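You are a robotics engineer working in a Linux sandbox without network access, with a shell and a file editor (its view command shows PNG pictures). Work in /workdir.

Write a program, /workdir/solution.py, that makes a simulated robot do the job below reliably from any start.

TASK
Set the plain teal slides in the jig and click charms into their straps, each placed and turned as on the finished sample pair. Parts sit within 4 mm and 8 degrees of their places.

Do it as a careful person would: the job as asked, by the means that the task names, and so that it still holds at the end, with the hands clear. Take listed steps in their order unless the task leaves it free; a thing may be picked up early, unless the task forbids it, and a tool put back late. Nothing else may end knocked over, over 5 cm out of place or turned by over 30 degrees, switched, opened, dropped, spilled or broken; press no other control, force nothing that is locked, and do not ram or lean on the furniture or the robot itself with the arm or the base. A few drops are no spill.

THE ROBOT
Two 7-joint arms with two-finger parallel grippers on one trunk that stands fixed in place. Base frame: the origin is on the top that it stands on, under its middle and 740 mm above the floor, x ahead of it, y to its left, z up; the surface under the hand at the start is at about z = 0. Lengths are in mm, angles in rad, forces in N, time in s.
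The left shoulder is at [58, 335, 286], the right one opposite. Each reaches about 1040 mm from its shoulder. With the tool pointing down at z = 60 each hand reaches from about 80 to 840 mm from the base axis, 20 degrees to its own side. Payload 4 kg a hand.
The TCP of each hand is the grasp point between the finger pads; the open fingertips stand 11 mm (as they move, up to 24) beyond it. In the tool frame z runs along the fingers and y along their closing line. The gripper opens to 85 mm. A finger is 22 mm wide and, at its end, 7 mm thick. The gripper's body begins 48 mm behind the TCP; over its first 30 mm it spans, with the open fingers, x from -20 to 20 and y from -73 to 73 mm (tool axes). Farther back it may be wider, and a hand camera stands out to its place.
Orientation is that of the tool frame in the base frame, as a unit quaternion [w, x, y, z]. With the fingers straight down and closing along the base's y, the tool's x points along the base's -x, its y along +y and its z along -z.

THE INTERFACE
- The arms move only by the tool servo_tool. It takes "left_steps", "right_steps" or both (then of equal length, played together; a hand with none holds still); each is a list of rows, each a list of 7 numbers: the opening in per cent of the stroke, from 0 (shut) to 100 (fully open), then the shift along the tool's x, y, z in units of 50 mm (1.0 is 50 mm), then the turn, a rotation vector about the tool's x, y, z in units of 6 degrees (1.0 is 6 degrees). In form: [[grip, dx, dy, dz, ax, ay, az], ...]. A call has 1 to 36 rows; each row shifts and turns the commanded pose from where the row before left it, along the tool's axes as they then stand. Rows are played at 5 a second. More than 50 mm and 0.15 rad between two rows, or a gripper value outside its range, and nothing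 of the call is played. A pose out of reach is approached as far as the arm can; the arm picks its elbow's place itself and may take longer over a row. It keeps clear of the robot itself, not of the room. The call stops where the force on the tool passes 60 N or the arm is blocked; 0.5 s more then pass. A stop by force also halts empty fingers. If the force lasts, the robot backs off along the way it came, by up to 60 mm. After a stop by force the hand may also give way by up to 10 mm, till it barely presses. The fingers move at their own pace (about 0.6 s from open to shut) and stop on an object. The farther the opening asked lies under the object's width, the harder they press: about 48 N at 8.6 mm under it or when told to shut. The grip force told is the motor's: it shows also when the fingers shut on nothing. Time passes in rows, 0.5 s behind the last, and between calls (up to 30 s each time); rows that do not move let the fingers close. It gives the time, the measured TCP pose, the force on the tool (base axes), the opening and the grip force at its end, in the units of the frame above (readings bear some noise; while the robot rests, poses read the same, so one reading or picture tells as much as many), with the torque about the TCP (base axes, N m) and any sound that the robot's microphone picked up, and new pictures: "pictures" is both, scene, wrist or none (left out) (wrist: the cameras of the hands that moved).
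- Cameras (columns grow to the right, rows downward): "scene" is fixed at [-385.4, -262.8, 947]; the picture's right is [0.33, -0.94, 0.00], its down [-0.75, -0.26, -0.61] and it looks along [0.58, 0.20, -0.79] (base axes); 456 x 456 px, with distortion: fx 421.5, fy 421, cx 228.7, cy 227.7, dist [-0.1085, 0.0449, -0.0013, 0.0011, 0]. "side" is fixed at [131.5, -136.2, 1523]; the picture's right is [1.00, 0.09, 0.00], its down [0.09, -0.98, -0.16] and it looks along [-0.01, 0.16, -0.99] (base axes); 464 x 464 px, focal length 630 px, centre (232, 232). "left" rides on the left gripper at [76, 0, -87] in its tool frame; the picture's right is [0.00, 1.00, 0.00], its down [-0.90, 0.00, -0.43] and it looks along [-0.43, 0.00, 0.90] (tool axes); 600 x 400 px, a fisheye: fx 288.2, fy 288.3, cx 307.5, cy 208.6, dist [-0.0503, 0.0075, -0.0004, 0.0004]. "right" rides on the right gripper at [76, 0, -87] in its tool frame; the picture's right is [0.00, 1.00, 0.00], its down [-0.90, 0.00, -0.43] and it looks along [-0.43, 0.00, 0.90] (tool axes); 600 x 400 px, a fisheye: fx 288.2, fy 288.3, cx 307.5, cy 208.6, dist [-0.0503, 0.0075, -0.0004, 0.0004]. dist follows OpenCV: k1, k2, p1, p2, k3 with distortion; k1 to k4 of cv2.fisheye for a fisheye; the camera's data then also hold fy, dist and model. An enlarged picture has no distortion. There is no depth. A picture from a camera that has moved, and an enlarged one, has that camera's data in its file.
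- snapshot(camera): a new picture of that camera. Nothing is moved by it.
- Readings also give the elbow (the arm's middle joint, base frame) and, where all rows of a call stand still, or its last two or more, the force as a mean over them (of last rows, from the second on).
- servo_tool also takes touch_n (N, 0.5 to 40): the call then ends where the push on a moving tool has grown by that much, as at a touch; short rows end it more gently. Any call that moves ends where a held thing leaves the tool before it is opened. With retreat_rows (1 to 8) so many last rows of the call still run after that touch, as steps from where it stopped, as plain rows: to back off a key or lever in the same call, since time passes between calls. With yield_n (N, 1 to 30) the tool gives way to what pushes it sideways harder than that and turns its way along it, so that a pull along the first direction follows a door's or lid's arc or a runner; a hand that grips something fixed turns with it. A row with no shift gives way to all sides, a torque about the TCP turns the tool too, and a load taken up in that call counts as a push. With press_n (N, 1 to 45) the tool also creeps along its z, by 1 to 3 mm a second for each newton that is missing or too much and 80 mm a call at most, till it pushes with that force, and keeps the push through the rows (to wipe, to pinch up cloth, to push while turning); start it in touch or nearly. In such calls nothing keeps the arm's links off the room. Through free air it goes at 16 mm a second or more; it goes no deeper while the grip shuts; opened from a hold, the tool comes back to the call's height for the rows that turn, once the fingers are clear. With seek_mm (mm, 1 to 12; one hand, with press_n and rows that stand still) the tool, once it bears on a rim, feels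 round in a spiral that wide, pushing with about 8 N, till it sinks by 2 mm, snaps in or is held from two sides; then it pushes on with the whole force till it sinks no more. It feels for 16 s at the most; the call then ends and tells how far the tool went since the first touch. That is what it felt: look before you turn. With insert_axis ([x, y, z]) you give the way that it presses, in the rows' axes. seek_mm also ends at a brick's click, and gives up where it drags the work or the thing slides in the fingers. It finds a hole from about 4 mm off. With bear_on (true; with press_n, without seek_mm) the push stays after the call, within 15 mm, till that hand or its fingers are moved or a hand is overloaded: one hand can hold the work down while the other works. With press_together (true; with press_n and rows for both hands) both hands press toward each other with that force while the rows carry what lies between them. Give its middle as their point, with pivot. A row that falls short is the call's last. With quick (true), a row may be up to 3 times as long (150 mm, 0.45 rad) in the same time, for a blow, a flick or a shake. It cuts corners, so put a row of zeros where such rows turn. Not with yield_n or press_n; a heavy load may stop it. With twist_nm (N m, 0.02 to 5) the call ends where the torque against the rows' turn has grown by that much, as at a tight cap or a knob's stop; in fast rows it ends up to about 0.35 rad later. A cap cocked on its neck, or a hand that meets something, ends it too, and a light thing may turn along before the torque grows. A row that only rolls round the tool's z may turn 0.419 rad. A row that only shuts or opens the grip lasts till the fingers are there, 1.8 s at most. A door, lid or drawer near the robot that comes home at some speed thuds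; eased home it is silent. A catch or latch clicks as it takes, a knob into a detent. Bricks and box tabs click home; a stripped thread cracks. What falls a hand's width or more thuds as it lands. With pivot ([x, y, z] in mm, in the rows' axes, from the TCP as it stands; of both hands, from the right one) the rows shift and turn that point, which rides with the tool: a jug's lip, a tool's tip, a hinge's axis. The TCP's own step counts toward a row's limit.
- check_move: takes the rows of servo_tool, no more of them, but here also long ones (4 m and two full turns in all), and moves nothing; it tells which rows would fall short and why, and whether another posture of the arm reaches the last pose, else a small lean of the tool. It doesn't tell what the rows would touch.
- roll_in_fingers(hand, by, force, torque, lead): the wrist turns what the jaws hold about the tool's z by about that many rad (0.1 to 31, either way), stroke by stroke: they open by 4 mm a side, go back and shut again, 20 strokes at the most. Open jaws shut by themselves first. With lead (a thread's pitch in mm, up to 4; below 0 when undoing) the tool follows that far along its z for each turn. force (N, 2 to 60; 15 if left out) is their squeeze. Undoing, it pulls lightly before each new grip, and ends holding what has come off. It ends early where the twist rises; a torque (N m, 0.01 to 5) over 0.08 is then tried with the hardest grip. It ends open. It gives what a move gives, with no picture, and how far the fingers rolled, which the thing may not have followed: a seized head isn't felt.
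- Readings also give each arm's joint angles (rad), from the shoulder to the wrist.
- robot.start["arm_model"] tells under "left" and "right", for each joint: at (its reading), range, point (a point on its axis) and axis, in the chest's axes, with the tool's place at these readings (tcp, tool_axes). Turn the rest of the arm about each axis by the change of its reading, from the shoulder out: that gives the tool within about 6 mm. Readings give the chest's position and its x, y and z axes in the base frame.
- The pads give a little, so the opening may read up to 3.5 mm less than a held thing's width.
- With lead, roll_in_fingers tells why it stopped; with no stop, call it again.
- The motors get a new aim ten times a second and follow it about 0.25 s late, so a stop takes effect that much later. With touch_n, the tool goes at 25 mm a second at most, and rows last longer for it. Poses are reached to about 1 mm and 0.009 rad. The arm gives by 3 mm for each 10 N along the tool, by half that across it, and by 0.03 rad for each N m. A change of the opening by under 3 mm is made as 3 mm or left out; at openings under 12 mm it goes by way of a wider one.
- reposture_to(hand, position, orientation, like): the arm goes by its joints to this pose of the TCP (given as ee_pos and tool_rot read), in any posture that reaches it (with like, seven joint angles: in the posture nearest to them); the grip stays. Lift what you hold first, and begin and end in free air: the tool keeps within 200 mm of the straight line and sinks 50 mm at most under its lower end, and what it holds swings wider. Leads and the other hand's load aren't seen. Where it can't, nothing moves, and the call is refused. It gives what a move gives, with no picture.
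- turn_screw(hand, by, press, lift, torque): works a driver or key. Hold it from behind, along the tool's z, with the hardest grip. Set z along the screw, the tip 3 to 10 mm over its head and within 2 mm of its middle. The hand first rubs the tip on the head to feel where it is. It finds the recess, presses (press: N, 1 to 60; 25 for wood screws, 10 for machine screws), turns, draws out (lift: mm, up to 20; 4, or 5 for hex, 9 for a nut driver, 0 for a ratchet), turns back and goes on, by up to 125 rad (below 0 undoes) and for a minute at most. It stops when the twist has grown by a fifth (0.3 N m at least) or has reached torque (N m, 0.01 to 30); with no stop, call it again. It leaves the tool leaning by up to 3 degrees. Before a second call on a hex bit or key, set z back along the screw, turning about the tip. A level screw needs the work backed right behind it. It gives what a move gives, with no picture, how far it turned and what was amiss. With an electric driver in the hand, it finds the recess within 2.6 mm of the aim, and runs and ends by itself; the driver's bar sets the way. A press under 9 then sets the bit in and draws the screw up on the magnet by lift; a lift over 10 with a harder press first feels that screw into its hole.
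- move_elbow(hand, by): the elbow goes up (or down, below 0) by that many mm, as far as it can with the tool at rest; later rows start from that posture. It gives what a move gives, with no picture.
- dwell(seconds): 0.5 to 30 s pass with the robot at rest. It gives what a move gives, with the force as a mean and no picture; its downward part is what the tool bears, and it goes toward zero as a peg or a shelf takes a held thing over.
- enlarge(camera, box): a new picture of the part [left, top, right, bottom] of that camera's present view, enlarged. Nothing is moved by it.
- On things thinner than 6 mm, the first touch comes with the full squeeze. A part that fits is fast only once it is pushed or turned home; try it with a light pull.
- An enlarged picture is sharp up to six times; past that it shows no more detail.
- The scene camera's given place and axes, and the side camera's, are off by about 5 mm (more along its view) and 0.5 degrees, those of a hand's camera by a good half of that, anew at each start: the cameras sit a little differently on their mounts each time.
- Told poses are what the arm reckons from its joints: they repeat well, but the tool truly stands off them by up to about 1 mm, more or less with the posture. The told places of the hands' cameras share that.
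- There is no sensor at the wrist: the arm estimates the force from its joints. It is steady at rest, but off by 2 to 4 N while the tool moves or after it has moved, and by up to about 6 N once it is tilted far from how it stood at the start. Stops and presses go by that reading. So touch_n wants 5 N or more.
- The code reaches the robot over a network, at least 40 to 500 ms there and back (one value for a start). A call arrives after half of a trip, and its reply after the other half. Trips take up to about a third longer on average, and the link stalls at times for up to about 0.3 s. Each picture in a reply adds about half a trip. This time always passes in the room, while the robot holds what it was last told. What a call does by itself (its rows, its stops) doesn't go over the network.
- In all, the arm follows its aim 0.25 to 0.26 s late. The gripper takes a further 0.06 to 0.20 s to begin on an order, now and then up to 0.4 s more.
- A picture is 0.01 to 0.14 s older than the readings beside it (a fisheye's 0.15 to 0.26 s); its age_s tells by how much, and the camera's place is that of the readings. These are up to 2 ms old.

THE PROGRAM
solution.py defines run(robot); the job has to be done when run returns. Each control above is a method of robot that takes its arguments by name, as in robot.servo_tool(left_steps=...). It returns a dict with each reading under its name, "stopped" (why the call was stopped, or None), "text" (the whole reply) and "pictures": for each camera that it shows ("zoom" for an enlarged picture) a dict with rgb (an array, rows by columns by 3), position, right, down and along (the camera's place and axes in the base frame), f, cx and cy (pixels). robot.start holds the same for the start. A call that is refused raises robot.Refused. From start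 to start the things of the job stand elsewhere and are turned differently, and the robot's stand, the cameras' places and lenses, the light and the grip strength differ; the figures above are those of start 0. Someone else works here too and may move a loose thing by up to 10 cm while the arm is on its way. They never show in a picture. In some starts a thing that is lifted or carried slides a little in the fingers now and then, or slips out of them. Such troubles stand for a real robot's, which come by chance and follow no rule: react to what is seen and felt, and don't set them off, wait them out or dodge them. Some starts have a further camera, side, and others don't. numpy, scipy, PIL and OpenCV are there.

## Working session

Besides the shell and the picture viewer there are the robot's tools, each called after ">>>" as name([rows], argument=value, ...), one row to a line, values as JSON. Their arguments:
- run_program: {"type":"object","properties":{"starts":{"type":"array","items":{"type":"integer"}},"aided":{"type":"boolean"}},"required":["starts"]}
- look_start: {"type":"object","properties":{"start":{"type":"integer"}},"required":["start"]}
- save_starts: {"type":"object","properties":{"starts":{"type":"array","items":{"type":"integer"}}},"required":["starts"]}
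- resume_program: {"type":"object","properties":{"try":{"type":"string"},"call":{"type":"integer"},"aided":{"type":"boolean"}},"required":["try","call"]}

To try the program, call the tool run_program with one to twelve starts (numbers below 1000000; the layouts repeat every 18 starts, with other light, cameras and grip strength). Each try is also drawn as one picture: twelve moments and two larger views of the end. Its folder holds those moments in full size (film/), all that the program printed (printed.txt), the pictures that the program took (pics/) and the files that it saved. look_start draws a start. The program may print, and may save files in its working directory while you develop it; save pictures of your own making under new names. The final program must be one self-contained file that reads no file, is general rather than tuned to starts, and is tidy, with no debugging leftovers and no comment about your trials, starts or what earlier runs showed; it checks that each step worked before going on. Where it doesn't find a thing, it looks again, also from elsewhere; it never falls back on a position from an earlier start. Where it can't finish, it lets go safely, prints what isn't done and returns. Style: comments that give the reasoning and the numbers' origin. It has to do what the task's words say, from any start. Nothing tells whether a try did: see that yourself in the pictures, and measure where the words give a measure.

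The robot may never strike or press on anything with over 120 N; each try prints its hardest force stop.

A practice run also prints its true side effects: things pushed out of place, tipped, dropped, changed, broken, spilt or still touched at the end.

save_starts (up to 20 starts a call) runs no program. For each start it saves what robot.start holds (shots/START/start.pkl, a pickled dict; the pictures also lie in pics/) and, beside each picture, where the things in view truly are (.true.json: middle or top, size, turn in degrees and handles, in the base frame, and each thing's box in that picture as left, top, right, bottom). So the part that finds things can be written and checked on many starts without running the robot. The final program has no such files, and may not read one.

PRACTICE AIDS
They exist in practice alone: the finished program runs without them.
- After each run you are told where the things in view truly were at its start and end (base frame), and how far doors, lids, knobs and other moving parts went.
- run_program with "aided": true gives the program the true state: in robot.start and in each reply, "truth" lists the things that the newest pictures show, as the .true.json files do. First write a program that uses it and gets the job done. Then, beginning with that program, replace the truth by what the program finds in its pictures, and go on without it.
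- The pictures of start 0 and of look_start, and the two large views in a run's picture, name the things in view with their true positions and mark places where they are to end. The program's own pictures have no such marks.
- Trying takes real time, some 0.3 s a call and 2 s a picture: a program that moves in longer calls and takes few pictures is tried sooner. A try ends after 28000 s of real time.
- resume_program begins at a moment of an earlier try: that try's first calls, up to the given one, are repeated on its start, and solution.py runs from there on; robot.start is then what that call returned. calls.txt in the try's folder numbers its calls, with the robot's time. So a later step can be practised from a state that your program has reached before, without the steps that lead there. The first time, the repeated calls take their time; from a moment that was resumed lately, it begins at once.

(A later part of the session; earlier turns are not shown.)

```bash
cd /workdir; sed -n 1,300p dev/p4_motion.py
```

```text
# ---------------------------------------------------------------------------------------------
# The room and the arms.  The robot keeps clear of itself but not of the room, and it falls short
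# without a word at a joint's limit, so every move is first tried on a model.
# ---------------------------------------------------------------------------------------------

class Trouble(Exception):
    """A step did not work."""


class NoWay(Trouble):
    """An arm can't get to a pose; nothing has gone wrong so far."""


class Solid:
    """Something to keep clear of: a box in its own frame, unless distance is overridden."""

    riders = ()     # other solids that are fixed to it

    def __init__(self, pose, low, high):
        self.pose, self.low, self.high = pose, np.array(low, float), np.array(high, float)

    def distance(self, points):
        return box_distance(points, self.low, self.high)

    def distance_to(self, points, far=60.0):
        """Distance of points in the base frame; more than far is not reckoned."""
        middle = carry(self.pose, (self.low + self.high)[None] / 2)
        near = np.all(np.abs(points - middle) < np.abs(rot(self.pose)) @ (self.high - self.low) / 2 + far, 1)
        d = np.full(len(points), float(far))
        if near.any():
            d[near] = self.distance((points[near] - pos(self.pose)) @ rot(self.pose))
        return np.minimum(d, far)


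class Rod(Solid):
    """An upright or leaning cylinder between two points."""

    def __init__(self, start, end, radius):
        axis = np.subtract(end, start, dtype=float)
        lean = turn(np.cross(EZ, axis) + 1e-6 * EX, np.arccos(unit(axis)[2]))
        super().__init__(pose_of(lean, start), (-radius, -radius, 0), (radius, radius, norm(axis)))

    def distance(self, points):
        radial = np.column_stack([norm(points[:, :2]), np.zeros(len(points)), points[:, 2]])
        return box_distance(radial, self.low, self.high)


class Room:
    """All that stands on the table, whose top is at z = 0.

    What has not been looked at may be in the way.  So the hands keep above other work, except among
    the things that were found and where the table was seen to be bare; far from the jig they keep
    higher still; and the arms keep inside a fence round those things, short of any wall.
    """

    OTHER_WORK = 100.0      # a little over the sign, the tallest thing of this job
    TALL_WORK = 280.0       # a little over an instruction card
    WORKPLACE = 620.0       # the parts lie up to 550 mm from the jig, and a hand needs room beside them
    BORDER = 60.0           # room taken to be free round what was found
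    CELL = 10               # mm a cell on the map of the free table
    CELLS = np.moveaxis(np.mgrid[-400:1000:CELL, -1000:1000:CELL, :1], 0, -1)[:, :, 0]

    def __init__(self):
        self.solids = [Rod((0, 0, 0), (0, 0, 48), 56), Rod((0, 0, 0), (0, 0, 105), 42),    # post,
                       Solid(np.eye(4), (-115, -32, 70), (78, 32, 107)),                   # bracket
                       Rod((-6, 0, 100), (-144, 0, 731), 34)]                              # and mast
        self.middle = np.array([1e4, 1e4])                      # of the jig, once it is found
        self.found = np.array([[1e4, 1e4], [-1e4, -1e4]])       # low and high corner
        self.fence = np.array([[-300.0, -480], [640, 480]])     # the robot's own place
        self.free = np.zeros(self.CELLS.shape[:2], np.float32)  # how far each cell is inside the free table

    @staticmethod
    def widen(corners, points):
        corners[:] = (np.minimum(corners[0], points[:, :2].min(0) - Room.BORDER),
                      np.maximum(corners[1], points[:, :2].max(0) + Room.BORDER))

    def set_free(self, cells):
        self.free = self.CELL * cv2.distanceTransform(np.uint8(cells | (self.free > 0)), cv2.DIST_L2, 0)

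    def add(self, solid):
        self.solids.append(solid)
        for corners in (self.found, self.fence):
            self.widen(corners, carry(solid.pose, grid(*zip(solid.low, solid.high))))
        self.set_free(box_distance(self.CELLS[..., :2], *self.found) < 0)
        return solid

    def distance(self, points, without=(), far=50.0):
        """Distance of points from the nearest solid."""
        flat = np.asfortranarray(points.reshape(-1, 3))
        d = [solid.distance_to(flat, far) for solid in self.solids if solid not in without]
        return reduce(np.minimum, d).reshape(points.shape[:-1])

    def clearance(self, balls, without=(), enough=16.0):
        """The least room round each set of balls; a ball is [x, y, z, radius]."""
        x, y, z, radius = np.moveaxis(balls, -1, 0)
        (x0, y0), (x1, y1) = self.fence
        cell = np.moveaxis((balls[..., :2] - self.CELLS[0, 0, :2]) / self.CELL + 0.5, -1, 0).astype(int)
        free = self.free.take(np.ravel_multi_index(cell, self.free.shape, mode="clip"))
        other_work = np.where(free > 0, np.maximum(free, z - self.OTHER_WORK), z - self.OTHER_WORK)
        solids = self.distance(balls[..., :3], without, enough + radius.max())
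        return (reduce(np.minimum, (z, x - x0, x1 - x, y - y0, y1 - y, other_work, solids)) - radius).min(-1)

    def headroom(self, points):
        """How far each set of points keeps inside the workplace, or else above all other work."""
        xy, z = points[..., :2], points[..., 2]
        return reduce(np.maximum, (self.WORKPLACE - norm(xy - self.middle), -box_distance(xy, *self.found),
                                   z - self.TALL_WORK)).min(-1)


def carry_balls(T, balls):
    points = carry(T, balls[:, :3])
    return np.concatenate([points, np.broadcast_to(balls[:, 3:], points.shape[:-1] + (1,))], -1)


def gripper_distance(points, gap):
    """Distance of points in a tool's frame from its hand."""
    return np.min([Rod((0, 0, -230), (0, 0, -102), 40).distance_to(points, 200)]
                  + [box_distance(points, *box) for box in gripper_boxes(gap)], 0)


def euler_zyz(M):
    return (np.arctan2(M[:, 1, 2], M[:, 0, 2]), np.arccos(np.clip(M[:, 2, 2], -1, 1)),
            np.arctan2(M[:, 2, 1], -M[:, 2, 0]))


class Arm:
    """Kinematics of a ball-hinge-ball arm that points straight up when all joints read zero."""

    def __init__(self, model, chest):
        self.at = np.array(model["at"])
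        self.low, self.high = np.transpose(model["range"])
        # Tighter limits keep the ball joints from winding up; a stretched elbow is weak and inexact.
        self.low[1:5], self.high[[2, 4]] = (0, -1.8, 0.3, -2.2), (1.8, 2.2)
        self.axis = unit(np.array(model["axis"]) @ rot(chest).T)
        self.point = carry(chest, np.array(model["point"]))
        axes = Rotation.from_matrix(np.transpose(model["tool_axes"])).as_matrix()
        self.tool = chest @ pose_of(axes, model["tcp"])
        tool, axis, point = (x[0] for x in self.forward(np.zeros((1, 7))))
        self.upright, self.sign = rot(tool), np.sign(axis[range(7), [2, 1, 2, 1, 2, 1, 2]])
        self.shoulder = np.r_[point[0, :2], point[1, 2]]
        self.upper, self.fore, self.wrist = np.diff([*point[1::2, 2], tool[2, 3]])

    def forward(self, q):
        """For rows of joint angles: the tool's pose, the joints' axes and points on these."""
        R = turn(self.axis, q - self.at)
        T = pose_of(R, self.point - np.einsum("njab,jb->nja", R, self.point))
        for i in range(1, 7):
            T[:, i] = T[:, i - 1] @ T[:, i]
        axes, points = (np.einsum("njab,jb->nja", rot(T), v) for v in (self.axis, self.point))
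        return T[:, 6] @ self.tool, axes, points + pos(T)

    def settle(self, q, goals, steps):
        """Goes to the goals by the least joint motion, as the robot does between two rows.

        Also returns whether they were reached.
        """
        for _ in range(steps):
            tool, axes, points = self.forward(q)
            error = np.hstack([(pos(goals) - pos(tool)) / 300, rotvec(rot(goals) @ np.swapaxes(rot(tool), 1, 2))])
            J = np.concatenate([np.cross(axes, pos(tool)[:, None] - points) / 300, axes], 2)
            damped = np.swapaxes(J, 1, 2) @ J + 1e-4 * np.eye(6)
            q = q + (J @ np.linalg.solve(damped, error[..., None]))[..., 0]
        return q, np.abs(error).max(1) < 3e-3

    def slack(self, q):
        """How far (rad) the joints are from their limits."""
        return np.minimum(q - self.low, self.high - q).min(1)

    def posture(self, goals, twist=0.0):
        """Joint angles with the elbow at its highest place, and their slack.

        The wrist can make each turn in two ways.  It takes the one in which the forearm's twist is
        nearer to the given one.
        """
        span = pos(goals) - goals[:, :3, 2] * self.wrist - self.shoulder
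        d, u = norm(span), unit(span)
        out = unit(EZ - u * u[:, 2:])
        a, b = self.upper, self.fore
        rise = np.arccos(np.clip((a * a + d * d - b * b) / (2 * a * d), -1, 0.999))[:, None]
        bend = np.arccos(np.clip((d * d - a * a - b * b) / (2 * a * b), -1, 0.999))
        z, y = u * np.cos(rise) + out * np.sin(rise), np.cross(out, u)
        upper = np.stack([np.cross(y, z), y, z], 2)
        wrist = np.swapaxes(upper @ turn(EY, bend), 1, 2) @ rot(goals) @ self.upright.T
        azimuth = np.arctan2(u[:, 1], u[:, 0])
        q = np.column_stack([azimuth, np.arccos(u[:, 2]) - rise[:, 0], 0 * d, bend, *euler_zyz(wrist)]) * self.sign
        q, reached = self.settle(q, goals, 4)
        both = wrap(np.array([q, q * (1, 1, 1, 1, 1, -1, 1) + (0, 0, 0, 0, np.pi, 0, np.pi)]))
        slack = np.where(reached, [self.slack(way) for way in both], -1)
        pick = (np.abs(both[..., 4] - twist) + 9 * (slack < 0)).argmin(0), np.arange(len(q))
        return both[pick], slack[pick]

    def follow(self, q, path):
        """The present posture and those that the arm will take, as far as it can keep to a path."""
        postures, least = [q], min(0.03, self.slack(q[None])[0] - 0.005)
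        for goal in path:
            q, reached = self.settle(postures[-1][None], goal[None], 4)
            if not reached[0] or self.slack(q)[0] < least:
                break
            postures.append(q[0])
        return np.array(postures)

    def joints(self, q):
        """Where the shoulder, elbow, wrist and flange are."""
        tool, axes, _ = self.forward(q)
        elbow = self.shoulder + axes[:, 2] * self.sign[2] * self.upper
        wrist, flange = (pos(tool) - tool[:, :3, 2] * back for back in (self.wrist, 190))
        return np.stack([np.broadcast_to(self.shoulder, elbow.shape), elbow, wrist, flange], 1)

    def links(self, q):
        """Balls that cover the arm down to its flange; the links are about 100 mm thick.

        The farther the elbow has drifted aside, the less exactly its way can be foreseen.
        """
        joints = self.joints(q)
        s = np.linspace(0, 1, 8)[:, None, None, None]
        centres = np.swapaxes(joints[:, :-1] * (1 - s) + joints[:, 1:] * s, 0, 1)
        radii = np.broadcast_to(np.array([[60], [52], [48]]), centres.shape[:-1] + (1,))
        balls = np.concatenate([centres, radii], -1)
        balls[:, -1, 0, 3] += 22 * np.abs(q[:, 2])
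        return balls.reshape(len(q), -1, 4)


def between(start, goal, s):
    swing = from_rotvec(s * rotvec(rot(goal) @ rot(start).T))
    return pose_of(swing @ rot(start), pos(start) + s * (pos(goal) - pos(start)))


def straight(start, goal, step):
    """Poses along a straight line, one per row; rows may take 50 mm and 0.15 rad at the most."""
    off = inv(start) @ goal
    n = max(1, int(np.ceil(max(norm(pos(off)) / step, norm(rotvec(rot(off))) / 0.1))))
    return between(start, goal, np.arange(1, n + 1)[:, None] / n)


def spaced(poses, step, twist):
    """A curved path cut into even rows."""
    swing = norm(rotvec(rot(poses[1:]) @ rot(inv(poses[:-1]))))
    run = np.r_[0, np.cumsum(np.maximum(norm(np.diff(pos(poses), axis=0)) / step, swing / twist) + 1e-6)]
    s = np.linspace(0, run[-1], int(np.ceil(run[-1])) + 1)[1:]
    places = np.column_stack([np.interp(s, run, c) for c in pos(poses).T])
    return pose_of(Slerp(run, Rotation.from_matrix(rot(poses)))(s).as_matrix(), places)


class Link:
    """The robot, its newest readings, and how many charms it has heard snap in and not pop out."""

    def __init__(self, robot):
        self.robot, self.state, self.snaps = robot, dict(robot.start), 0

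    def call(self, control, **arguments):
        try:
            reply = getattr(self.robot, control)(**arguments)
        except self.robot.Refused as refusal:
            raise Trouble(f"{control} was refused: {refusal}") from None
        self.state.update(reply)
        heard = " ".join(re.findall(r"heard:(.*)", reply["text"]))
        self.snaps += heard.count("snap") + heard.count("click") - heard.count("pop")
        return reply


class Hand(Solid):
    """One arm with its gripper and camera."""

    def __init__(self, link, room, name):
        self.link, self.room, self.name = link, room, name
        start = link.state
        chest = pose_of(Rotation.from_matrix(np.transpose(start["chest axes"])).as_matrix(),
                        start["chest position"])
        self.arm = Arm(start["arm_model"][name], chest)
        # Parked, the arm stands tall with the hand hanging down, so that the other can pass under it.
        self.berths = np.array([(0, 0.25, 0, 0.6, 0, 1.8, roll) for roll in np.arange(-2, 2.1, 0.5)])
        shoulder, elbow = self.arm.joints(self.berths)[0, :2]
        self.stand = [Rod(shoulder * (1, 1, 0), shoulder + 45 * EZ, 47), Rod(shoulder, elbow, 60)]
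        self.low, self.high = np.array([(-56, -76, -230), (98, 76, 25)])
        self.aim, self.opening = self.pose, STROKE      # as last commanded
        self.load, self.grasp = None, None      # what it holds, and that thing's pose in the tool
        self.width = 0.0                        # of that thing, between the fingers
        self.lens = link.call("snapshot", camera=name)["pictures"][name]
        self.mount = inv(self.pose) @ camera_pose(self.lens)
        self.mount_error, self.mount_fit = np.eye(4), 0.6   # a poorer fit could be chance
        room.solids += [self, *self.stand]
        room.widen(room.fence, np.vstack([carry(self.pose, gripper_skin(STROKE)[:, :3]),
                                          *(self.arm.joints(self.q[None])[0] + y * EY for y in (-30, 30))]))

    def read(self, what):
        return np.array(self.link.state[f"{self.name}_{what}"], float)

    @property
    def pose(self):
        return pose_of(Rotation.from_quat(np.roll(self.read("tool_rot"), -1)).as_matrix(),
                       self.read("ee_pos"))

    @property
    def q(self):
        return self.read("joint angles")

    @property
    def gap(self):
        return float(self.read("finger_gap"))
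```

```bash
cd /workdir; sed -n 301,580p dev/p4_motion.py
```

```text
    @property
    def holding(self):
        """The motor's force also shows when the fingers have shut on nothing."""
        return self.gap > 2 and self.read("gripper_force") > 3

    def distance(self, points):
        return gripper_distance(points, self.gap)

    def distance_to(self, points, far=60.0):
        balls = self.arm.links(self.q[None])[0]
        return np.minimum(super().distance_to(points, far), (cdist(points, balls[:, :3]) - balls[:, 3]).min(1))

    # ---- trying a move on the model

    @property
    def cargo(self):
        return (self.load, *self.load.riders) if self.load else ()

    def clearance(self, poses, without=()):
        """Room round the hand and its load at each of these poses."""
        balls = gripper_skin(round(self.gap))
        if self.load and self.load not in without:
            balls = np.vstack([balls, at_height(carry(self.grasp, self.load.skin), 0)])
        balls = carry_balls(poses, balls)
        return np.minimum(self.room.clearance(balls, (self, *self.cargo, *without)), self.room.headroom(balls))

    def arm_clearance(self, postures, without=()):
        return self.room.clearance(self.arm.links(postures), (self, *self.stand, *self.cargo, *without))

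    def postures(self, goals, without=()):
        """For each goal the arm's posture, and its slack; that is -1 if the arm has no room."""
        q, slack = self.arm.posture(goals)
        return q, np.where(self.arm_clearance(q, without) > 10, slack, -1)

    def rows(self, path):
        """A path as rows for servo_tool: steps from the commanded pose, in the tool's own axes."""
        poses = np.concatenate([[self.aim], path])
        steps = inv(poses[:-1]) @ poses[1:]
        return np.column_stack([np.full(len(path), 100 * self.opening / STROKE),
                                pos(steps) / 50, deg(rotvec(rot(steps))) / 6]).tolist()

    def foresee(self, path):
        """The postures on a path, as far as the arm can follow it clear of the room."""
        postures = self.arm.follow(self.q, path)
        room = self.arm_clearance(postures)
        return postures[1:np.argmax(np.r_[room < min(0, room[0] - 1), True])]

    def allowed(self, path):
        """Whether the robot itself finds nothing against a path."""
        rows = self.rows(path[::-(len(path) // 36 + 1)][::-1])
        return "fall short" not in self.link.call("check_move", **{f"{self.name}_steps": rows})["text"]

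    def routes(self, goal, posture):
        """Paths to a pose on which the hand and its load stay clear, the lowest first.

        The tool turns as it would if the joints went evenly to the given posture, so that none
        of them is asked to pass its limit.  Near either end it may follow its own axis.
        """
        start, s = self.aim, np.linspace(0, 1, 21)[:, None]
        swing = self.arm.forward(self.q + s * (posture - self.q))[0]
        swing[0], swing[-1] = start, goal
        margin = min(12, self.clearance(np.array([start, goal])).min() - 1)
        for back, floor in product((0, 70), (0, 60, 90, 130, 180, 260, 340)):
            ends = swing @ shift(0, 0, -back)
            for places in (pos(ends[0]) + s * (pos(ends[-1]) - pos(ends[0])), pos(ends)):
                if 0 < floor < places[:, 2].min():
                    continue
                lifted = pose_of(rot(swing), np.maximum(places, (-np.inf, -np.inf, floor)))
                poses = np.concatenate([[start, ends[0]], lifted, [ends[-1], goal]])
                if self.clearance(spaced(poses, 20, 0.1)).min() > margin:
                    yield spaced(poses, 40, 0.125)

    def leg(self, goal):
        """A whole path to a pose, or else the part of one that gets the joints nearest; or None."""
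        parts, (posture,) = [], self.arm.posture(goal[None], self.q[4] / 2)[0]
        for path in self.routes(goal, posture):
            postures = self.foresee(path)
            if len(postures) == len(path) and self.allowed(path):
                return path
            if n := len(postures) * 2 // 3:
                parts.append((norm(postures[n - 1] - posture), path[:n]))
        for left, part in sorted(parts, key=lambda item: item[0])[:4]:
            if left < norm(self.q - posture) - 0.15 and self.allowed(part):
                return part
        return None

    # ---- moving

    def play(self, path, rest=0, **options):
        """Takes the tool through poses, one per row, and returns why it stopped, if it did.

        Rows count from the commanded pose, which isn't told.  The tool comes to rest about half
        a millimetre beside it, differently each time, so one reading corrects it only in part.
        """
        rows, moves = self.rows([*path, *[path[-1]] * rest]), not np.allclose(path[-1], self.aim)
        for first in range(0, len(rows), 36):
            steps = {f"{self.name}_steps": rows[first:first + 36]}
            stopped = self.link.call("servo_tool", **steps, **options)["stopped"]
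            if stopped:
                break
        if stopped or "press_n" in options or (moves and self.error(path[-1]) > 3):
            self.aim = self.pose
        elif moves:
            self.aim = between(path[-1], self.pose, 0.3)
        if self.load:
            self.load.pose = self.pose @ self.grasp
            if self.gap < 2 or ("the held thing left" in str(stopped) and not self.holding):
                self.load = None
                raise Trouble(f"something slipped out of the {self.name} hand")
        return stopped

    def error(self, goal):
        """How far off a pose the tool is, in mm; a turn counts as at 50 mm from its axis."""
        off = inv(goal) @ self.pose
        return max(norm(pos(off)), 50 * norm(rotvec(rot(off))))

    def go_straight(self, goal, step=20.0):
        """A short move through free air."""
        stopped = self.play(straight(self.aim, goal, step), rest=1)
        if stopped or self.error(goal) > 5:
            raise Trouble(f"the {self.name} hand fell short ({stopped})")

    def feel_to(self, goal, force=8):
        """A slow move that ends at a touch; returns how far short of the goal that was.

        8 N is twice the error of the force reading on the move.
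        """
        self.play(straight(self.aim, goal, 3), rest=1, touch_n=force)
        return self.error(goal)

    def set_opening(self, opening):
        """Foam that gives between the fingers can end the call early; then it is repeated."""
        self.opening = float(np.clip(opening, 0, STROKE))
        if self.play(self.aim[None], rest=3):
            self.play(self.aim[None], rest=3)

    def let_go(self):
        self.load = None
        self.set_opening(max(self.width, self.gap) + SPARE)

    def raise_elbow(self):
        """Turning the tool makes the elbow drift aside; this brings it back on top."""
        top = self.arm.posture(self.pose[None])[0]
        drop = np.diff(self.arm.joints(np.vstack([self.q, top]))[:, 1, 2])[0]
        if drop > 8 and self.arm_clearance(top)[0] > 0:
            self.link.call("move_elbow", hand=self.name, by=float(drop))
            self.aim = self.pose

    def head_for(self, goal):
        """Goes to a pose, in several legs if the elbow would drift into something; False if stuck."""
        for _ in range(4):
            if (path := self.leg(goal)) is None:
                break
            stopped = self.play(path, rest=1)
            if stopped or self.error(path[-1]) > 6:
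                raise Trouble(f"the {self.name} hand did not get there ({stopped})")
            self.raise_elbow()
            if np.allclose(path[-1], goal, atol=0.01):
                return True
        return False

    def travel(self, goal):
        """Goes to a pose in free air; if need be, by way of an easy posture over the table."""
        (posture,), (slack,) = self.arm.posture(goal[None])
        if slack < 0.035 or self.arm_clearance(posture[None])[0] < 5:
            note("unreachable", pos(goal), goal[:3, 2], posture, slack, self.arm_clearance(posture[None]))
            raise NoWay(f"the {self.name} hand can't reach a pose")
        if self.head_for(goal):
            return
        halfway, stuck = (self.q + posture) / 2, True
        bends = [(np.clip(halfway[0], 0.2, 0.9), 0.4, 0, 1.8, 0, 0.95),     # low, on the way
                 (np.clip(self.q[0], 0.2, 1.3), 0.25, 0, 1.3, 0, 1.55)]     # high, on the spot
        rolls = np.clip([self.q[6], halfway[6], posture[6]], -2.3, 2.3)
        easy = np.array([(*bend, roll) for bend in bends for roll in rolls])
        tools = self.arm.forward(easy)[0]
        clear = np.minimum(self.clearance(tools), self.arm_clearance(easy)) > 10
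        for tool in tools[clear]:
            if self.head_for(tool):
                stuck = False
                if self.head_for(goal):
                    return
        if not (stuck and any(map(self.unwind, easy[clear])) and self.head_for(goal)):
            raise NoWay(f"the {self.name} hand finds no way")

    @property
    def parked(self):
        return norm(pos(self.pose) - pos(self.arm.forward(self.berths)[0][0])) < 20

    def unwind(self, posture):
        """A move by the joints, if its way is clear.  It frees an arm that rows can't."""
        way = np.linspace(self.q, posture, 20)
        tools = self.arm.forward(way)[0]
        if min(self.clearance(tools).min(), self.arm_clearance(way).min()) < 5:
            return False
        note("unwind", self.name, self.q, posture)
        self.link.call("reposture_to", hand=self.name, position=pos(tools[-1]).tolist(), like=posture.tolist(),
                       orientation=np.roll(Rotation.from_matrix(rot(tools[-1])).as_quat(), 1).tolist())
        self.aim = self.pose
        return True

    def park(self):
        cost = np.abs(self.berths[:, 6] - self.q[6]) + 0.9 * np.abs(self.berths[:, 6])
        for posture in self.berths[np.argsort(cost)[:4]]:
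            with suppress(Trouble):
                if self.q[1] < 0:   # an arm may start with its shoulder turned over
                    self.unwind(posture)
                if not self.parked:
                    self.travel(self.arm.forward(posture[None])[0][0])

    # ---- seeing

    def enlarge(self, point, radius):
        """An enlarged picture of a ball that is given in the tool frame."""
        local = carry(inv(self.mount), point[None])[0]
        angle = np.arctan2(norm(local[:2]), local[2])
        bent = angle * np.polyval([*self.lens["dist"][::-1], 1], angle ** 2)
        centre = unit(local[:2]) * bent * self.lens["f"] + (self.lens["cx"], self.lens["cy"])
        half = max(8, self.lens["f"] * np.arctan(radius / norm(local)))
        size = np.array(self.lens["rgb"].shape[1::-1])
        box = np.r_[np.clip(centre - half, 0, size - 16), np.clip(centre + half, 16, size)]
        return self.link.call("enlarge", camera=self.name,
                              box=[int(x) for x in box])["pictures"]["zoom"]

    def look(self, point, radius):
        picture = self.enlarge(carry(inv(self.pose), point[None])[0], radius)
        return View(picture, camera_pose(picture) @ self.mount_error)

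    def viewpoints(self, point, radius, distance, others=()):
        """Tool poses that show a ball from that distance, the handiest first.

        They look from at least 27 degrees beside the other views, and keep the hand above whatever
        has not been found yet.  The fingers begin 14 degrees
        under the picture's middle, and the picture ends 36 degrees above it.
        """
        half = deg(np.arctan(radius / distance))
        offs = rad([-10] if half > 15 else [half - 31, -8, 16 - half])
        rays = turn(EX, -offs) @ EZ @ rot(self.mount).T
        leans = [np.eye(3)] + [turn((*axis, 0), rad(lean)) for lean in (20, 40) for axis in circle(1, n=8)]
        yaws = turn(EZ, yaw_of(self.pose @ pose_of(DOWN)) + np.arange(12) * np.pi / 6)
        R = np.repeat((np.array(leans)[:, None] @ yaws @ DOWN).reshape(-1, 3, 3), len(rays), 0)
        sight = (R @ np.resize(rays, (len(R), 3))[..., None])[..., 0]
        poses = pose_of(R, point - sight * distance - R @ pos(self.mount))
        q, slack = self.postures(poses)
        cost = np.where(slack > 0.2, 0.5 * np.abs(q - self.q).sum(1) + 3 * np.arccos(-sight[:, 2]), np.inf)
        cost[carry(poses, gripper_boxes(STROKE)[:, 1])[..., 2].min(1) < Room.OTHER_WORK] = np.inf
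        for view in others:
            cost[sight @ unit(point - view.eye) > np.cos(rad(27))] = np.inf
        steps = np.arange(radius + 20, distance, 12.0)
        leeway = np.where(steps < 85, 1, 12)    # at its end, the line of sight may go down between two straps
        for i in np.argsort(cost)[:np.isfinite(cost).sum()]:
            skin = carry_balls(poses[i], gripper_skin(STROKE))
            if (np.all(self.room.distance(point - sight[i] * steps[:, None], (self,)) > leeway)
                    and self.clearance(poses[i]) > 13 and skin[:, 2].min() > Room.OTHER_WORK):
                yield poses[i]

    def inspect(self, point, radius, distance, others=()):
        """Goes where a ball can be seen, and takes an enlarged picture of it."""
        if self.opening < STROKE and not self.load:
            self.set_opening(STROKE)
        for farther in (1, 1.35):
            for pose in islice(self.viewpoints(point, radius, distance * farther, others), 3):
                with suppress(Trouble):
                    self.travel(pose)
                    return self.look(point, radius)
        raise Trouble(f"the {self.name} hand finds no place to look from")

    def calibrate(self):
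        """Finds where the camera really sits; True if that is beyond doubt.

        The pads' distance is known best when they are at their stop.
        """
        if self.gap < STROKE - 1:
            self.set_opening(STROKE)
        picture = self.enlarge(np.array([5, 0, -6.0]), 56)
        error, share = mount_error(View(picture, inv(self.pose) @ camera_pose(picture)), STROKE)
        if share > self.mount_fit:
            self.mount_error, self.mount_fit = error, share
        return share > 0.85
```

```bash
cd /workdir; cat dev/p7_plan.py; cat dev/d_dev.py dev/d_drop.py dev/full.sh dev/sims.sh dev/ld.py
```

```text
# ---------------------------------------------------------------------------------------------
# Planning how to hold a charm
# ---------------------------------------------------------------------------------------------

LIFT = 30.0         # things are lifted straight up by this much, which frees a peg and clears a rim
FLIPS = np.array([np.eye(4), flat_pose(0, 0, 0, np.pi)])    # the camera on either side

# A way to move a thing: the tool's pose in the thing's frame, the thing's width there and how much
# less the fingers may shut to, and the thing's poses on the way.
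Hold = namedtuple("Hold", "score hand pose width give places")


@lru_cache(maxsize=None)
def finger_skin(width):
    """Balls of no size on the space that the fingers sweep when they close on that width."""
    boxes = gripper_boxes(width)[:4] + np.array([[[0, 0, 0], [0, SPARE / 2, 0]],
                                                 [[0, -SPARE / 2, 0], [0, 0, 0]]] * 2)
    return at_height(np.vstack([box_skin(*box, 4.5) for box in boxes]), 0)


class Grip:
    """One way of taking a charm, with all the places that the pads may have on it.

    R is the tool's attitude in the charm's frame.  contacts are the lines that the pads touch,
    each that long.  margin tells for each pose how far it may be off: 2 mm of every line must be
    well inside the pad, whose tip is rounded over its last millimetre.
    """

    PLACES = grid(np.arange(-10.0, 11), np.arange(0.0, 13))     # across the pad, and from its tip

    def __init__(self, R, width, contacts, length, flaw=0.0, give=3.5):
        centre = contacts.mean((0, 1))
        across, depth = self.PLACES.T[:, :, None, None]
        x, _, z = np.moveaxis((contacts - centre) @ R, -1, 0)
        inside = np.minimum(PAD_HALF - np.abs(x + across), depth - z - 1)
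        self.margin = np.clip(inside / 2.5, 0, 1).mean(-1).min(-1) * length - 2
        offsets = np.column_stack([self.PLACES[:, 0], 0 * self.margin, fingertip(width) - self.PLACES[:, 1]])
        self.poses = pose_of(R, centre - offsets @ R.T)
        self.R, self.width, self.flaw, self.give = R, width, flaw, give


def rolled(closing, rolls):
    """Tool attitudes that close along a line in the head's plane; roll 0 faces the charm."""
    return turn(closing, rad(rolls)) @ np.column_stack([np.cross(closing, -EZ), closing, -EZ])


def head_grips(shape, most_roll):
    for angle, half in shape.grips.items():
        closing, across = turn(EZ, rad(angle)).T[:2]
        u, v = shape.rim @ closing[:2], shape.rim @ across[:2]
        touched = min((v[u > u.max() - 0.1], v[u < u.min() + 0.1]), key=np.ptp)
        centre = closing * (u.max() + u.min()) / 2 + across * (touched.max() + touched.min()) / 2
        contacts = np.array([np.linspace(0, HEAD * EZ, 12) + centre + s * half * across for s in (-1, 1)])
        for R in rolled(closing, np.arange(-most_roll, most_roll + 1, 15)):
            yield Grip(R, np.ptp(u), contacts, HEAD, flaw=0.5 * (half == 0))


def peg_grips(pose):
    """Grips that leave the head free for the other hand; one closing line is level."""
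    level = unit(np.cross(rot(pose)[2], EZ) + 1e-3 * EX)
    contacts = np.linspace(0, (2 - PEG) * EZ, 12)[None]
    for closing in turn(EZ, rad(np.arange(0, 180, 15))) @ level:
        for R in rolled(closing, [90, 105, 120, 135, 150, -90, -105, -120, -135, -150]):
            grip = Grip(R, 2 * PEG_RADIUS, contacts, PEG - 1.5)
            pads = grid(*gripper_boxes(grip.width)[0].T)
            grip.margin = np.minimum(grip.margin, -carry(grip.poses, pads)[..., 2].max(1))
            yield grip


def pinches(charm):
    """Grips from above on whatever sticks out, good enough to carry a charm out of a corner.

    The farther the two touched points are out of line, the more it will turn as the pads shut.
    Close to a shoulder, the joints may only allow a hand that leans far and is rolled a little.
    """
    slants = [*product((0, 20, -20, 40, -40), [0]), *product((45, -45, 51, -51), (0, 14, -14))]
    for yaw, (lean, roll) in product(range(0, 180, 10), slants):
        R = rot(charm.pose).T @ turn(EZ, rad(yaw)) @ DOWN @ turn(EY, rad(lean)) @ turn(EZ, rad(roll))
        across, closing, down = R.T
        u = (charm.skin - MIDDLE) @ closing
        skew = np.cross(charm.skin[u > u.max() - 0.4].mean(0) - charm.skin[u < u.min() + 0.4].mean(0), closing)
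        contacts = MIDDLE + closing * (u.max() + u.min()) / 2 + circle(4, n=12) @ np.array([across, down])
        yield Grip(R, np.ptp(u), contacts[None], 5, flaw=norm(skew) / 8 + abs(roll) / 20, give=np.ptp(u) - 4)


class Planner:
    """Finds holds that leave room for the fingers and that an arm can reach."""

    LEAST = 0.5     # mm of margin: the tool comes to rest about this far off its aim
    AMPLE = 2.0     # more margin than this gains nothing

    def __init__(self, room, hands):
        self.room, self.hands = room, hands
        self.rng, self.whim = np.random.default_rng(0), 0.0    # after a failure, choices vary

    def margins(self, grip, place, margin, without):
        """The margins that are left when the charm is at that place."""
        left = np.full(len(margin), -1.0)
        kept = np.flatnonzero(margin > self.LEAST)
        if (rot(place) @ grip.R)[2, 2] < -0.6:      # leaning farther, the hand meets the table
            skin = finger_skin(round(grip.width))
            for balls in (skin[skin[:, 2] == skin[:, 2].max()][::5], skin):     # few points first
                if len(kept):
                    free = self.room.clearance(carry_balls(place @ grip.poses[kept], balls), without, self.AMPLE)
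                    kept, free = kept[free > self.LEAST], free[free > self.LEAST]
            if len(kept):
                left[kept] = np.minimum(margin[kept], free)
        return left

    def holds(self, charm, grips, *stops):
        """Holds that suit one of the places at each stop, the best first."""
        without, found = (charm, *self.hands), []
        for grip in grips:
            ways = [(grip.margin, ())]
            for stop in stops:
                ways = [(self.margins(grip, place, margin, without), (*places, place))
                        for margin, places in ways for place in stop]
                ways = [way for way in ways if way[0].max() > self.LEAST]
            for (margin, places), flip in product(ways, FLIPS):
                i = np.argmax(np.minimum(margin, self.AMPLE) + 0.1 * grip.margin
                              - 0.02 * np.abs(grip.PLACES[:, 0]))
                score = min(margin[i], self.AMPLE) - grip.flaw
                found.append(Hold(score, None, grip.poses[i] @ flip, grip.width, grip.give, places))
        return self.feasible(found, charm)

    def feasible(self, found, thing):
        """Those holds that have room and are in reach, each with its hand; the best first."""
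        roomy, ways_in, holds = [], [], []
        for hold in found:
            tools = np.array(hold.places) @ hold.pose
            way_in = np.concatenate([tools, tools @ shift(0, 0, -thing.STANDOFF)])
            skin = carry_balls(way_in, gripper_skin(round(hold.width + SPARE)))
            if self.room.clearance(skin, (thing, *thing.riders, *self.hands), 1.0).min() > 0:
                lean = np.arccos(np.clip(-tools[:, 2, 2], -1, 1)).sum()
                roomy.append(hold._replace(score=hold.score - 0.7 * lean))
                ways_in.append(np.concatenate([way_in, moved(tools, LIFT * EZ)]))
        for hand in self.hands if roomy else ():
            q, slack = hand.postures(np.concatenate(ways_in), self.hands)
            q, slack = q.reshape(len(roomy), -1, 7), slack.reshape(len(roomy), -1).min(1)
            cost = (2.5 * np.maximum(0.4 - slack, 0) + 0.02 * np.abs(q[:, 0] - hand.q).sum(1)
                    + 0.03 * np.ptp(q, axis=1).sum(1) + self.whim * self.rng.random(len(roomy)))
            holds += [hold._replace(score=hold.score - c, hand=hand)
                      for hold, c, free in zip(roomy, cost, slack) if free > 0.08]
        return sorted(holds, key=lambda hold: -hold.score)

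    def slide_holds(self, slide, places, lean=None):
        """A bare slide is taken by the strap's two edges, near its middle and clear of the rims.

        That would squeeze the charms and shut in what lies under the strap.  Then it is taken across
        the sole, as near the strap as there is room; a lean about the closing line may be asked for.
        """
        if slide.riders or lean:
            leans = from_rotvec(rad(grid((0, -8, 8), np.arange(-40, 11, 10), [0])))
            points, width = [(x, slide.side, Slide.LIP + 1) for x in (-45, -33, -60, -75)], 70
        else:
            leans = from_rotvec(rad(grid(np.arange(-35, 36, 7), (0, -8, 8), [0]))) @ turn(EZ, np.pi / 2)
            points, width = [(np.mean(STRAP_ENDS), 0, STRAP_TOP - 2)], STROKE - SPARE
        for point in points:
            grips = (pose_of(leans @ DOWN, point)[:, None] @ FLIPS).reshape(-1, 4, 4)
            scores = -2 * np.abs(np.arcsin(-grips[:, 0, 2]) - lean) if lean else np.zeros(len(grips))
            found = [Hold(score, None, grip, width, width - 40, places) for score, grip in zip(scores, grips)]
            if holds := self.feasible(found, slide):
                return holds
        return []

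    def free_spots(self, hand, poses, radius):
        """Other spots on the table that are free within a radius, those in easy reach of both arms first.

        poses are those that the hand's load is to take, about the spot and at any turn.  With each
        spot come the tool's poses.
        """
        spots = grid(np.arange(140, 600, 30), np.arange(-660, 661, 30), [0.0])
        room = np.minimum(self.room.distance(spots, (*hand.cargo, *self.hands), 200.0),
                          -box_distance(spots[:, :2], *self.room.found)) - radius
        way = norm((spots - pos(hand.load.pose))[:, :2])
        off_reach = [np.abs(norm((spots - other.arm.shoulder)[:, :2]) - 450) for other in self.hands]
        strain = (3, 0.5) @ np.sort(off_reach, 0)      # one arm at least has to have it easy
        cost = np.where((room > 20) & (way > 100), (way + strain) / 400 - np.minimum(room, 75) / 20, np.inf)
        for spot in spots[np.argsort(cost)[:np.isfinite(cost).sum()]]:
            tools = flat_pose(*spot, np.arange(8) * np.pi / 4)[:, None] @ poses @ inv(hand.grasp)
            q, slack = hand.postures(np.concatenate(tools))
            tools, q = (x[np.all(slack.reshape(8, -1) > 0.1, 1)] for x in (tools, q.reshape(8, -1, 7)))
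            for i in np.argsort(np.abs(q - hand.q).sum((1, 2))):
                if hand.clearance(tools[i]).min() > 12:
                    yield spot, tools[i]
                    break

    def meeting(self, charm, give, take):
        """A pose of the charm at which two hands can hold it at once, or None.

        The hands lean evenly from both sides.  A hold on the thin peg is the least sure one, so
        they meet near the charm and low over the table, where a drop does no harm.
        """
        skins = [gripper_skin(round(hold.width + SPARE)) for hold in (give, take)]
        way_in = inv(give.pose) @ take.pose @ shift(0, 0, 1) @ pose_of(p=np.outer((0, 0.5, 1), -charm.STANDOFF * EZ))
        points = carry(way_in, skins[1][:, :3]).reshape(-1, 3)
        if np.min(gripper_distance(points, give.width + SPARE) - 3 * np.tile(skins[1][:, 3], 3)) < 0.5:
            return None
        down = unit(give.pose[:3, 2] + take.pose[:3, 2])
        upright = turn(np.cross(down, -EZ) + 1e-6 * EX, np.arccos(-down[2]))
        spots = grid(np.arange(200, 560, 80), np.arange(-480, 481, 80), (60, 110))
        below = self.room.clearance(at_height(spots * (1, 1, 0) + 70 * EZ, 0)[:, None], (charm, *self.hands), 50.0)
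        spots = spots[below > 45]
        poses = pose_of((turn(EZ, np.arange(12) * np.pi / 6) @ upright)[:, None], spots).reshape(-1, 4, 4)
        cost = pos(poses)[:, 2] / 100 + norm(pos(poses) - pos(charm.pose)) / 250
        cost, links = cost + self.whim * self.rng.random(len(poses)), []
        for hold in (give, take):
            q, slack = hold.hand.arm.posture(poses @ hold.pose)
            cost += np.where(slack > 0.15, 2 * np.maximum(0.6 - slack, 0), np.inf)
            cost += 4 * np.maximum(q[:, 0] - 1.1, 0)    # swung farther across, an arm gets hemmed in
            links.append(hold.hand.arm.links(q))
        a, b = links[0][:, :, None], links[1][:, None]
        cost[(norm(a[..., :3] - b[..., :3]) - a[..., 3] - b[..., 3]).min((1, 2)) < 60] = np.inf
        standoff = pose_of(p=np.outer((0, 1), -charm.STANDOFF * EZ))
        for pose in poses[np.argsort(cost)[:min(40, np.isfinite(cost).sum())]]:
            if all(self.room.clearance(carry_balls(pose @ hold.pose, skin), (charm, *self.hands)) > 15
                   and hold.hand.postures(pose @ hold.pose @ standoff, (charm, *self.hands))[1].min() > 0.08
                   for hold, skin in zip((give, take), skins)):
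                return pose
        return None

    def handover(self, charm, goals):
        """One hand's hold on the peg, the other's on the head, and where they meet; or None."""
        gives = self.holds(charm, peg_grips(charm.pose), [charm.pose])
        takes = self.holds(charm, head_grips(charm.shape, 0), goals) if gives else []
        pairs = [(give, take) for give in gives for take in takes if give.hand is not take.hand]
        for give, take in sorted(pairs, key=lambda pair: -pair[0].score - pair[1].score)[:60]:
            meeting = self.meeting(charm, give, take)
            if meeting is not None:
                return give, take, meeting
        return None


# ---- dev only
import pickle, time, traceback, os
np.set_printoptions(precision=1, suppress=True, linewidth=200)
LIMIT = 2200
DEV = dict(link=None, n=0, calls=0, t0=time.time(), views=[])
def note(*a):
    print('%4d %5.0f' % (DEV['calls'], DEV['link'].state['clock'] if DEV['link'] else 0), *[getattr(x, 'name', type(x).__name__) if isinstance(x, Solid) else x for x in [round(float(y), 2) if isinstance(y, float) else y for y in a]], flush=True)
def keep(view, e, pose):
    DEV['views'].append(dict(call=DEV['calls'], rgb=cv2.imencode('.jpg', np.clip(view.rgb, 0, 255).astype(np.uint8), [1, 93])[1], f=view.f, c=view.centre, cam=view.pose, e=e, pose=pose))
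_call = Link.call
def call(self, control, **k):
    DEV['link'] = self; DEV['calls'] += 1
    if self.state['clock'] > LIMIT: raise RuntimeError('dev time limit')
    r = _call(self, control, **k)
    if r.get('truth') and control == 'enlarge': DEV['truth'] = r['truth']
    h = [l for l in r['text'].split('\n') if 'heard' in l]
    if r.get('stopped') and 'as was asked' not in str(r['stopped']) or h: note('  >', control, r.get('stopped'), h)
    return r
Link.call = call
_look = Hand.look
def look(self, point, radius):
    v = _look(self, point, radius); keep(v, None, point); return v
Hand.look = look
_inspect = Hand.inspect
def inspect(self, point, radius, distance, others=()):
    try: v = _inspect(self, point, radius, distance, others)
    except Trouble as t: note('inspect failed', self.name, point, round(radius), t); raise
    if radius > 60: note('inspect', self.name, point, round(radius))
    return v
Hand.inspect = inspect
_search_flat = search_flat
def search_flat(edges, view, centre, z):
    f = _search_flat(edges, view, centre, z); note('flat', pos(f[0][0]), deg(yaw_of(f[0][0])).round(1), [round(float(s), 2) for _, s in f]); return f
def truth(*words):
    for t in DEV.get('truth', []):
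        if all(w in t['name'] for w in words): note('    truth', t['name'], t['centre'], t.get('yaw'), t.get('tilt'))
_misfit = Job.misfit
def misfit(self, slide):
    try: return _misfit(self, slide)
    finally: truth('plain', Slide.FEET[slide.side].lower())
Job.misfit = misfit
_confirm = Job.confirm
def confirm(self, hand, thing):
    try: return _confirm(self, hand, thing)
    except Trouble:
        note('    thought', pos(thing.pose)); truth(thing.name.split()[0]); raise
Job.confirm = confirm
_mount_error = mount_error
def mount_error(view, gap):
    r = _mount_error(view, gap); note('calibrate', pos(r[0]), r[1]); return r
class Dumper(pickle.Pickler):
    def persistent_id(self, o):
        if isinstance(o, type) and globals().get(o.__name__) is o and o.__name__ not in ('suppress', 'partial', 'Rotation'): return ('cls', o.__name__)
        if o is DEV['link'].robot: return ('robot', '')
        if isinstance(o, Shape): return ('shape', o.name)
        if isinstance(o, Cue): return ('cue', o.name)
        if isinstance(o, View) and not DEV.get('with_views'): return ('none', '')
def dump(job, label, **more):
    DEV['n'] += 1
    if DEV['n'] <= 14:
        with open('state_%d_%s.pkl' % (DEV['calls'], label), 'wb') as f: Dumper(f).dump(dict(job=job, truth=DEV.get('truth'), **more))
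_recover = Job.recover
def recover(self):
    try: dump(self, 'recover')
    except Exception as e: note('dump failed', repr(e))
    return _recover(self)
Job.recover = recover
_run = run
def run(robot):
    try: _run(robot)
    except Exception: traceback.print_exc(); print(traceback.format_exc())
    finally:
        note('real', round(time.time() - DEV['t0']), 'cpu', round(time.process_time()))
        pickle.dump(DEV['views'], open('views.pkl', 'wb'))


# ---- dev only: forced drops, to exercise the recovery
LIMIT = 3200
DROP = dict(n=0, rng=None, slide=0)
def let_fall(job, hand, pose, label):
    thing = hand.load
    try: hand.travel(pose @ inv(hand.grasp))
    except NoWay: note('no way to drop', label); return
    note('@@@ DROP', thing, label, pos(pose))
    hand.set_opening(hand.gap + (12 if isinstance(thing, Charm) else 30))
    hand.load = None
    job.link.call('dwell', seconds=1.0)
    raise Trouble('forced drop')
def rng_of(job):
    if DROP['rng'] is None:
        DROP['rng'] = np.random.default_rng(int(abs(job.hands[0].lens['f']) * 1000 + abs(job.hands[0].lens['rgb'].sum())) % 2 ** 31)
    return DROP['rng']
_insert = Job.insert
def insert(self, hand, base, goal):
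    rng = rng_of(self)
    if base is not self.rack:
        DROP['n'] += 1
        if DROP['n'] in (1, 6):
            sample = self.samples[base.side].pose
            spots = dict(heel=base.pose @ shift(-75, 0, 0), waist=base.pose @ shift(-35, 15, 0), behind=base.pose @ shift(-18, 0, 0),
                         toe=base.pose @ shift(88, 0, 0), strap=base.pose @ shift(33, 0, 0), gap=self.jig.pose @ shift(-40, 0, 9),
                         gap2=self.jig.pose @ shift(30, 0, 9), outer=base.pose @ shift(-40, 52 * base.side, 0), sample=sample @ shift(-60, 0, 9),
                         rack=self.rack.pose @ shift(-25, 0, 0))
            label = ['gap', 'gap2', 'behind', 'toe', 'toe'][rng.integers(5)]
            p = pos(spots[label]) + np.r_[rng.normal(size=2) * 3, 0]; p[2] = 100
            let_fall(self, hand, pose_of(from_rotvec(rng.normal(size=3) * 0.12) @ rot(goal), p), label)
    return _insert(self, hand, base, goal)
Job.insert = insert
_pick_up = Job.pick_up
def pick_up(self, hold, thing):
    place = _pick_up(self, hold, thing); rng = rng_of(self)
    if isinstance(thing, Slide) and len(hold.places) > 1:
        DROP['slide'] += 1
        if False:
            p = between(place, hold.places[1], rng.uniform(0.55, 0.95))
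            let_fall(self, hold.hand, moved(p, (75 - pos(p)[2]) * EZ), 'slide')
    return place
Job.pick_up = pick_up
_look_again = Job.look_again
def look_again(self):
    r = _look_again(self)
    for t in DEV.get('truth', []):
        if ('charm' in t['name'] or 'plain' in t['name']) and 'rack' not in t['name'] and np.hypot(*(np.array(t['centre'][:2]) - r[:2])) < 130 and abs(t['centre'][2] - 70) > 1.5:
            note('    truth', t['name'], t['centre'], t.get('yaw'), t.get('tilt'))
    return r
Job.look_again = look_again
_tip_out = Job.tip_out
def tip_out(self, slide):
    note('TIP OUT', slide, len(slide.riders))
    _tip_out(self, slide); note('   tipped at', self.last_seen)
Job.tip_out = tip_out
#!/bin/bash
/workdir/dev/mk.sh p1_geom.py p2_parts.py p3_vision.py p4_motion.py p5_things.py p6_survey.py p7_plan.py p8_job.py d_dev.py
#!/bin/bash
# dev/sims.sh tag seed slip layouts...
t=$1; s=$2; p=$3; shift 3; mkdir -p /tmp/sim
echo "$@" | tr ' ' '\n' | xargs -P 2 -I{} sh -c "python /workdir/dev/sim.py {} $s $p > /tmp/sim/${t}_{}.txt 2>&1"
for k in "$@"; do grep -h "NOWAY\|Setback\|SIM\|Not done\|Error\|####\|relocate" /tmp/sim/${t}_$k.txt | cut -c1-220 | uniq -c | sed 's/^ *1 //'; done
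"""exec this: load(path) gives a dumped state (job, truth) with the current dev parts."""
import sys,pickle,time,os
os.environ['OMP_NUM_THREADS']=os.environ['OPENBLAS_NUM_THREADS']='1'
for p in 'p1_geom p2_parts p3_vision p4_motion p5_things p6_survey p7_plan p8_job'.split():
    exec(compile(open(f'/workdir/dev/{p}.py').read(),f'/workdir/dev/{p}.py','exec'))
np.set_printoptions(precision=2,suppress=True,linewidth=200)
def note(*a): print(*[getattr(x,'name',type(x).__name__) if isinstance(x,Solid) else x for x in a])
def keep(*a): pass
class Loader(pickle.Unpickler):
    def persistent_load(self,p):
        k,n=p
        return {'cls':lambda:globals()[n],'shape':lambda:SHAPES[n],'cue':lambda:CUES[n]}.get(k,lambda:None)()
def load(path): return Loader(open(path,'rb')).load()
```

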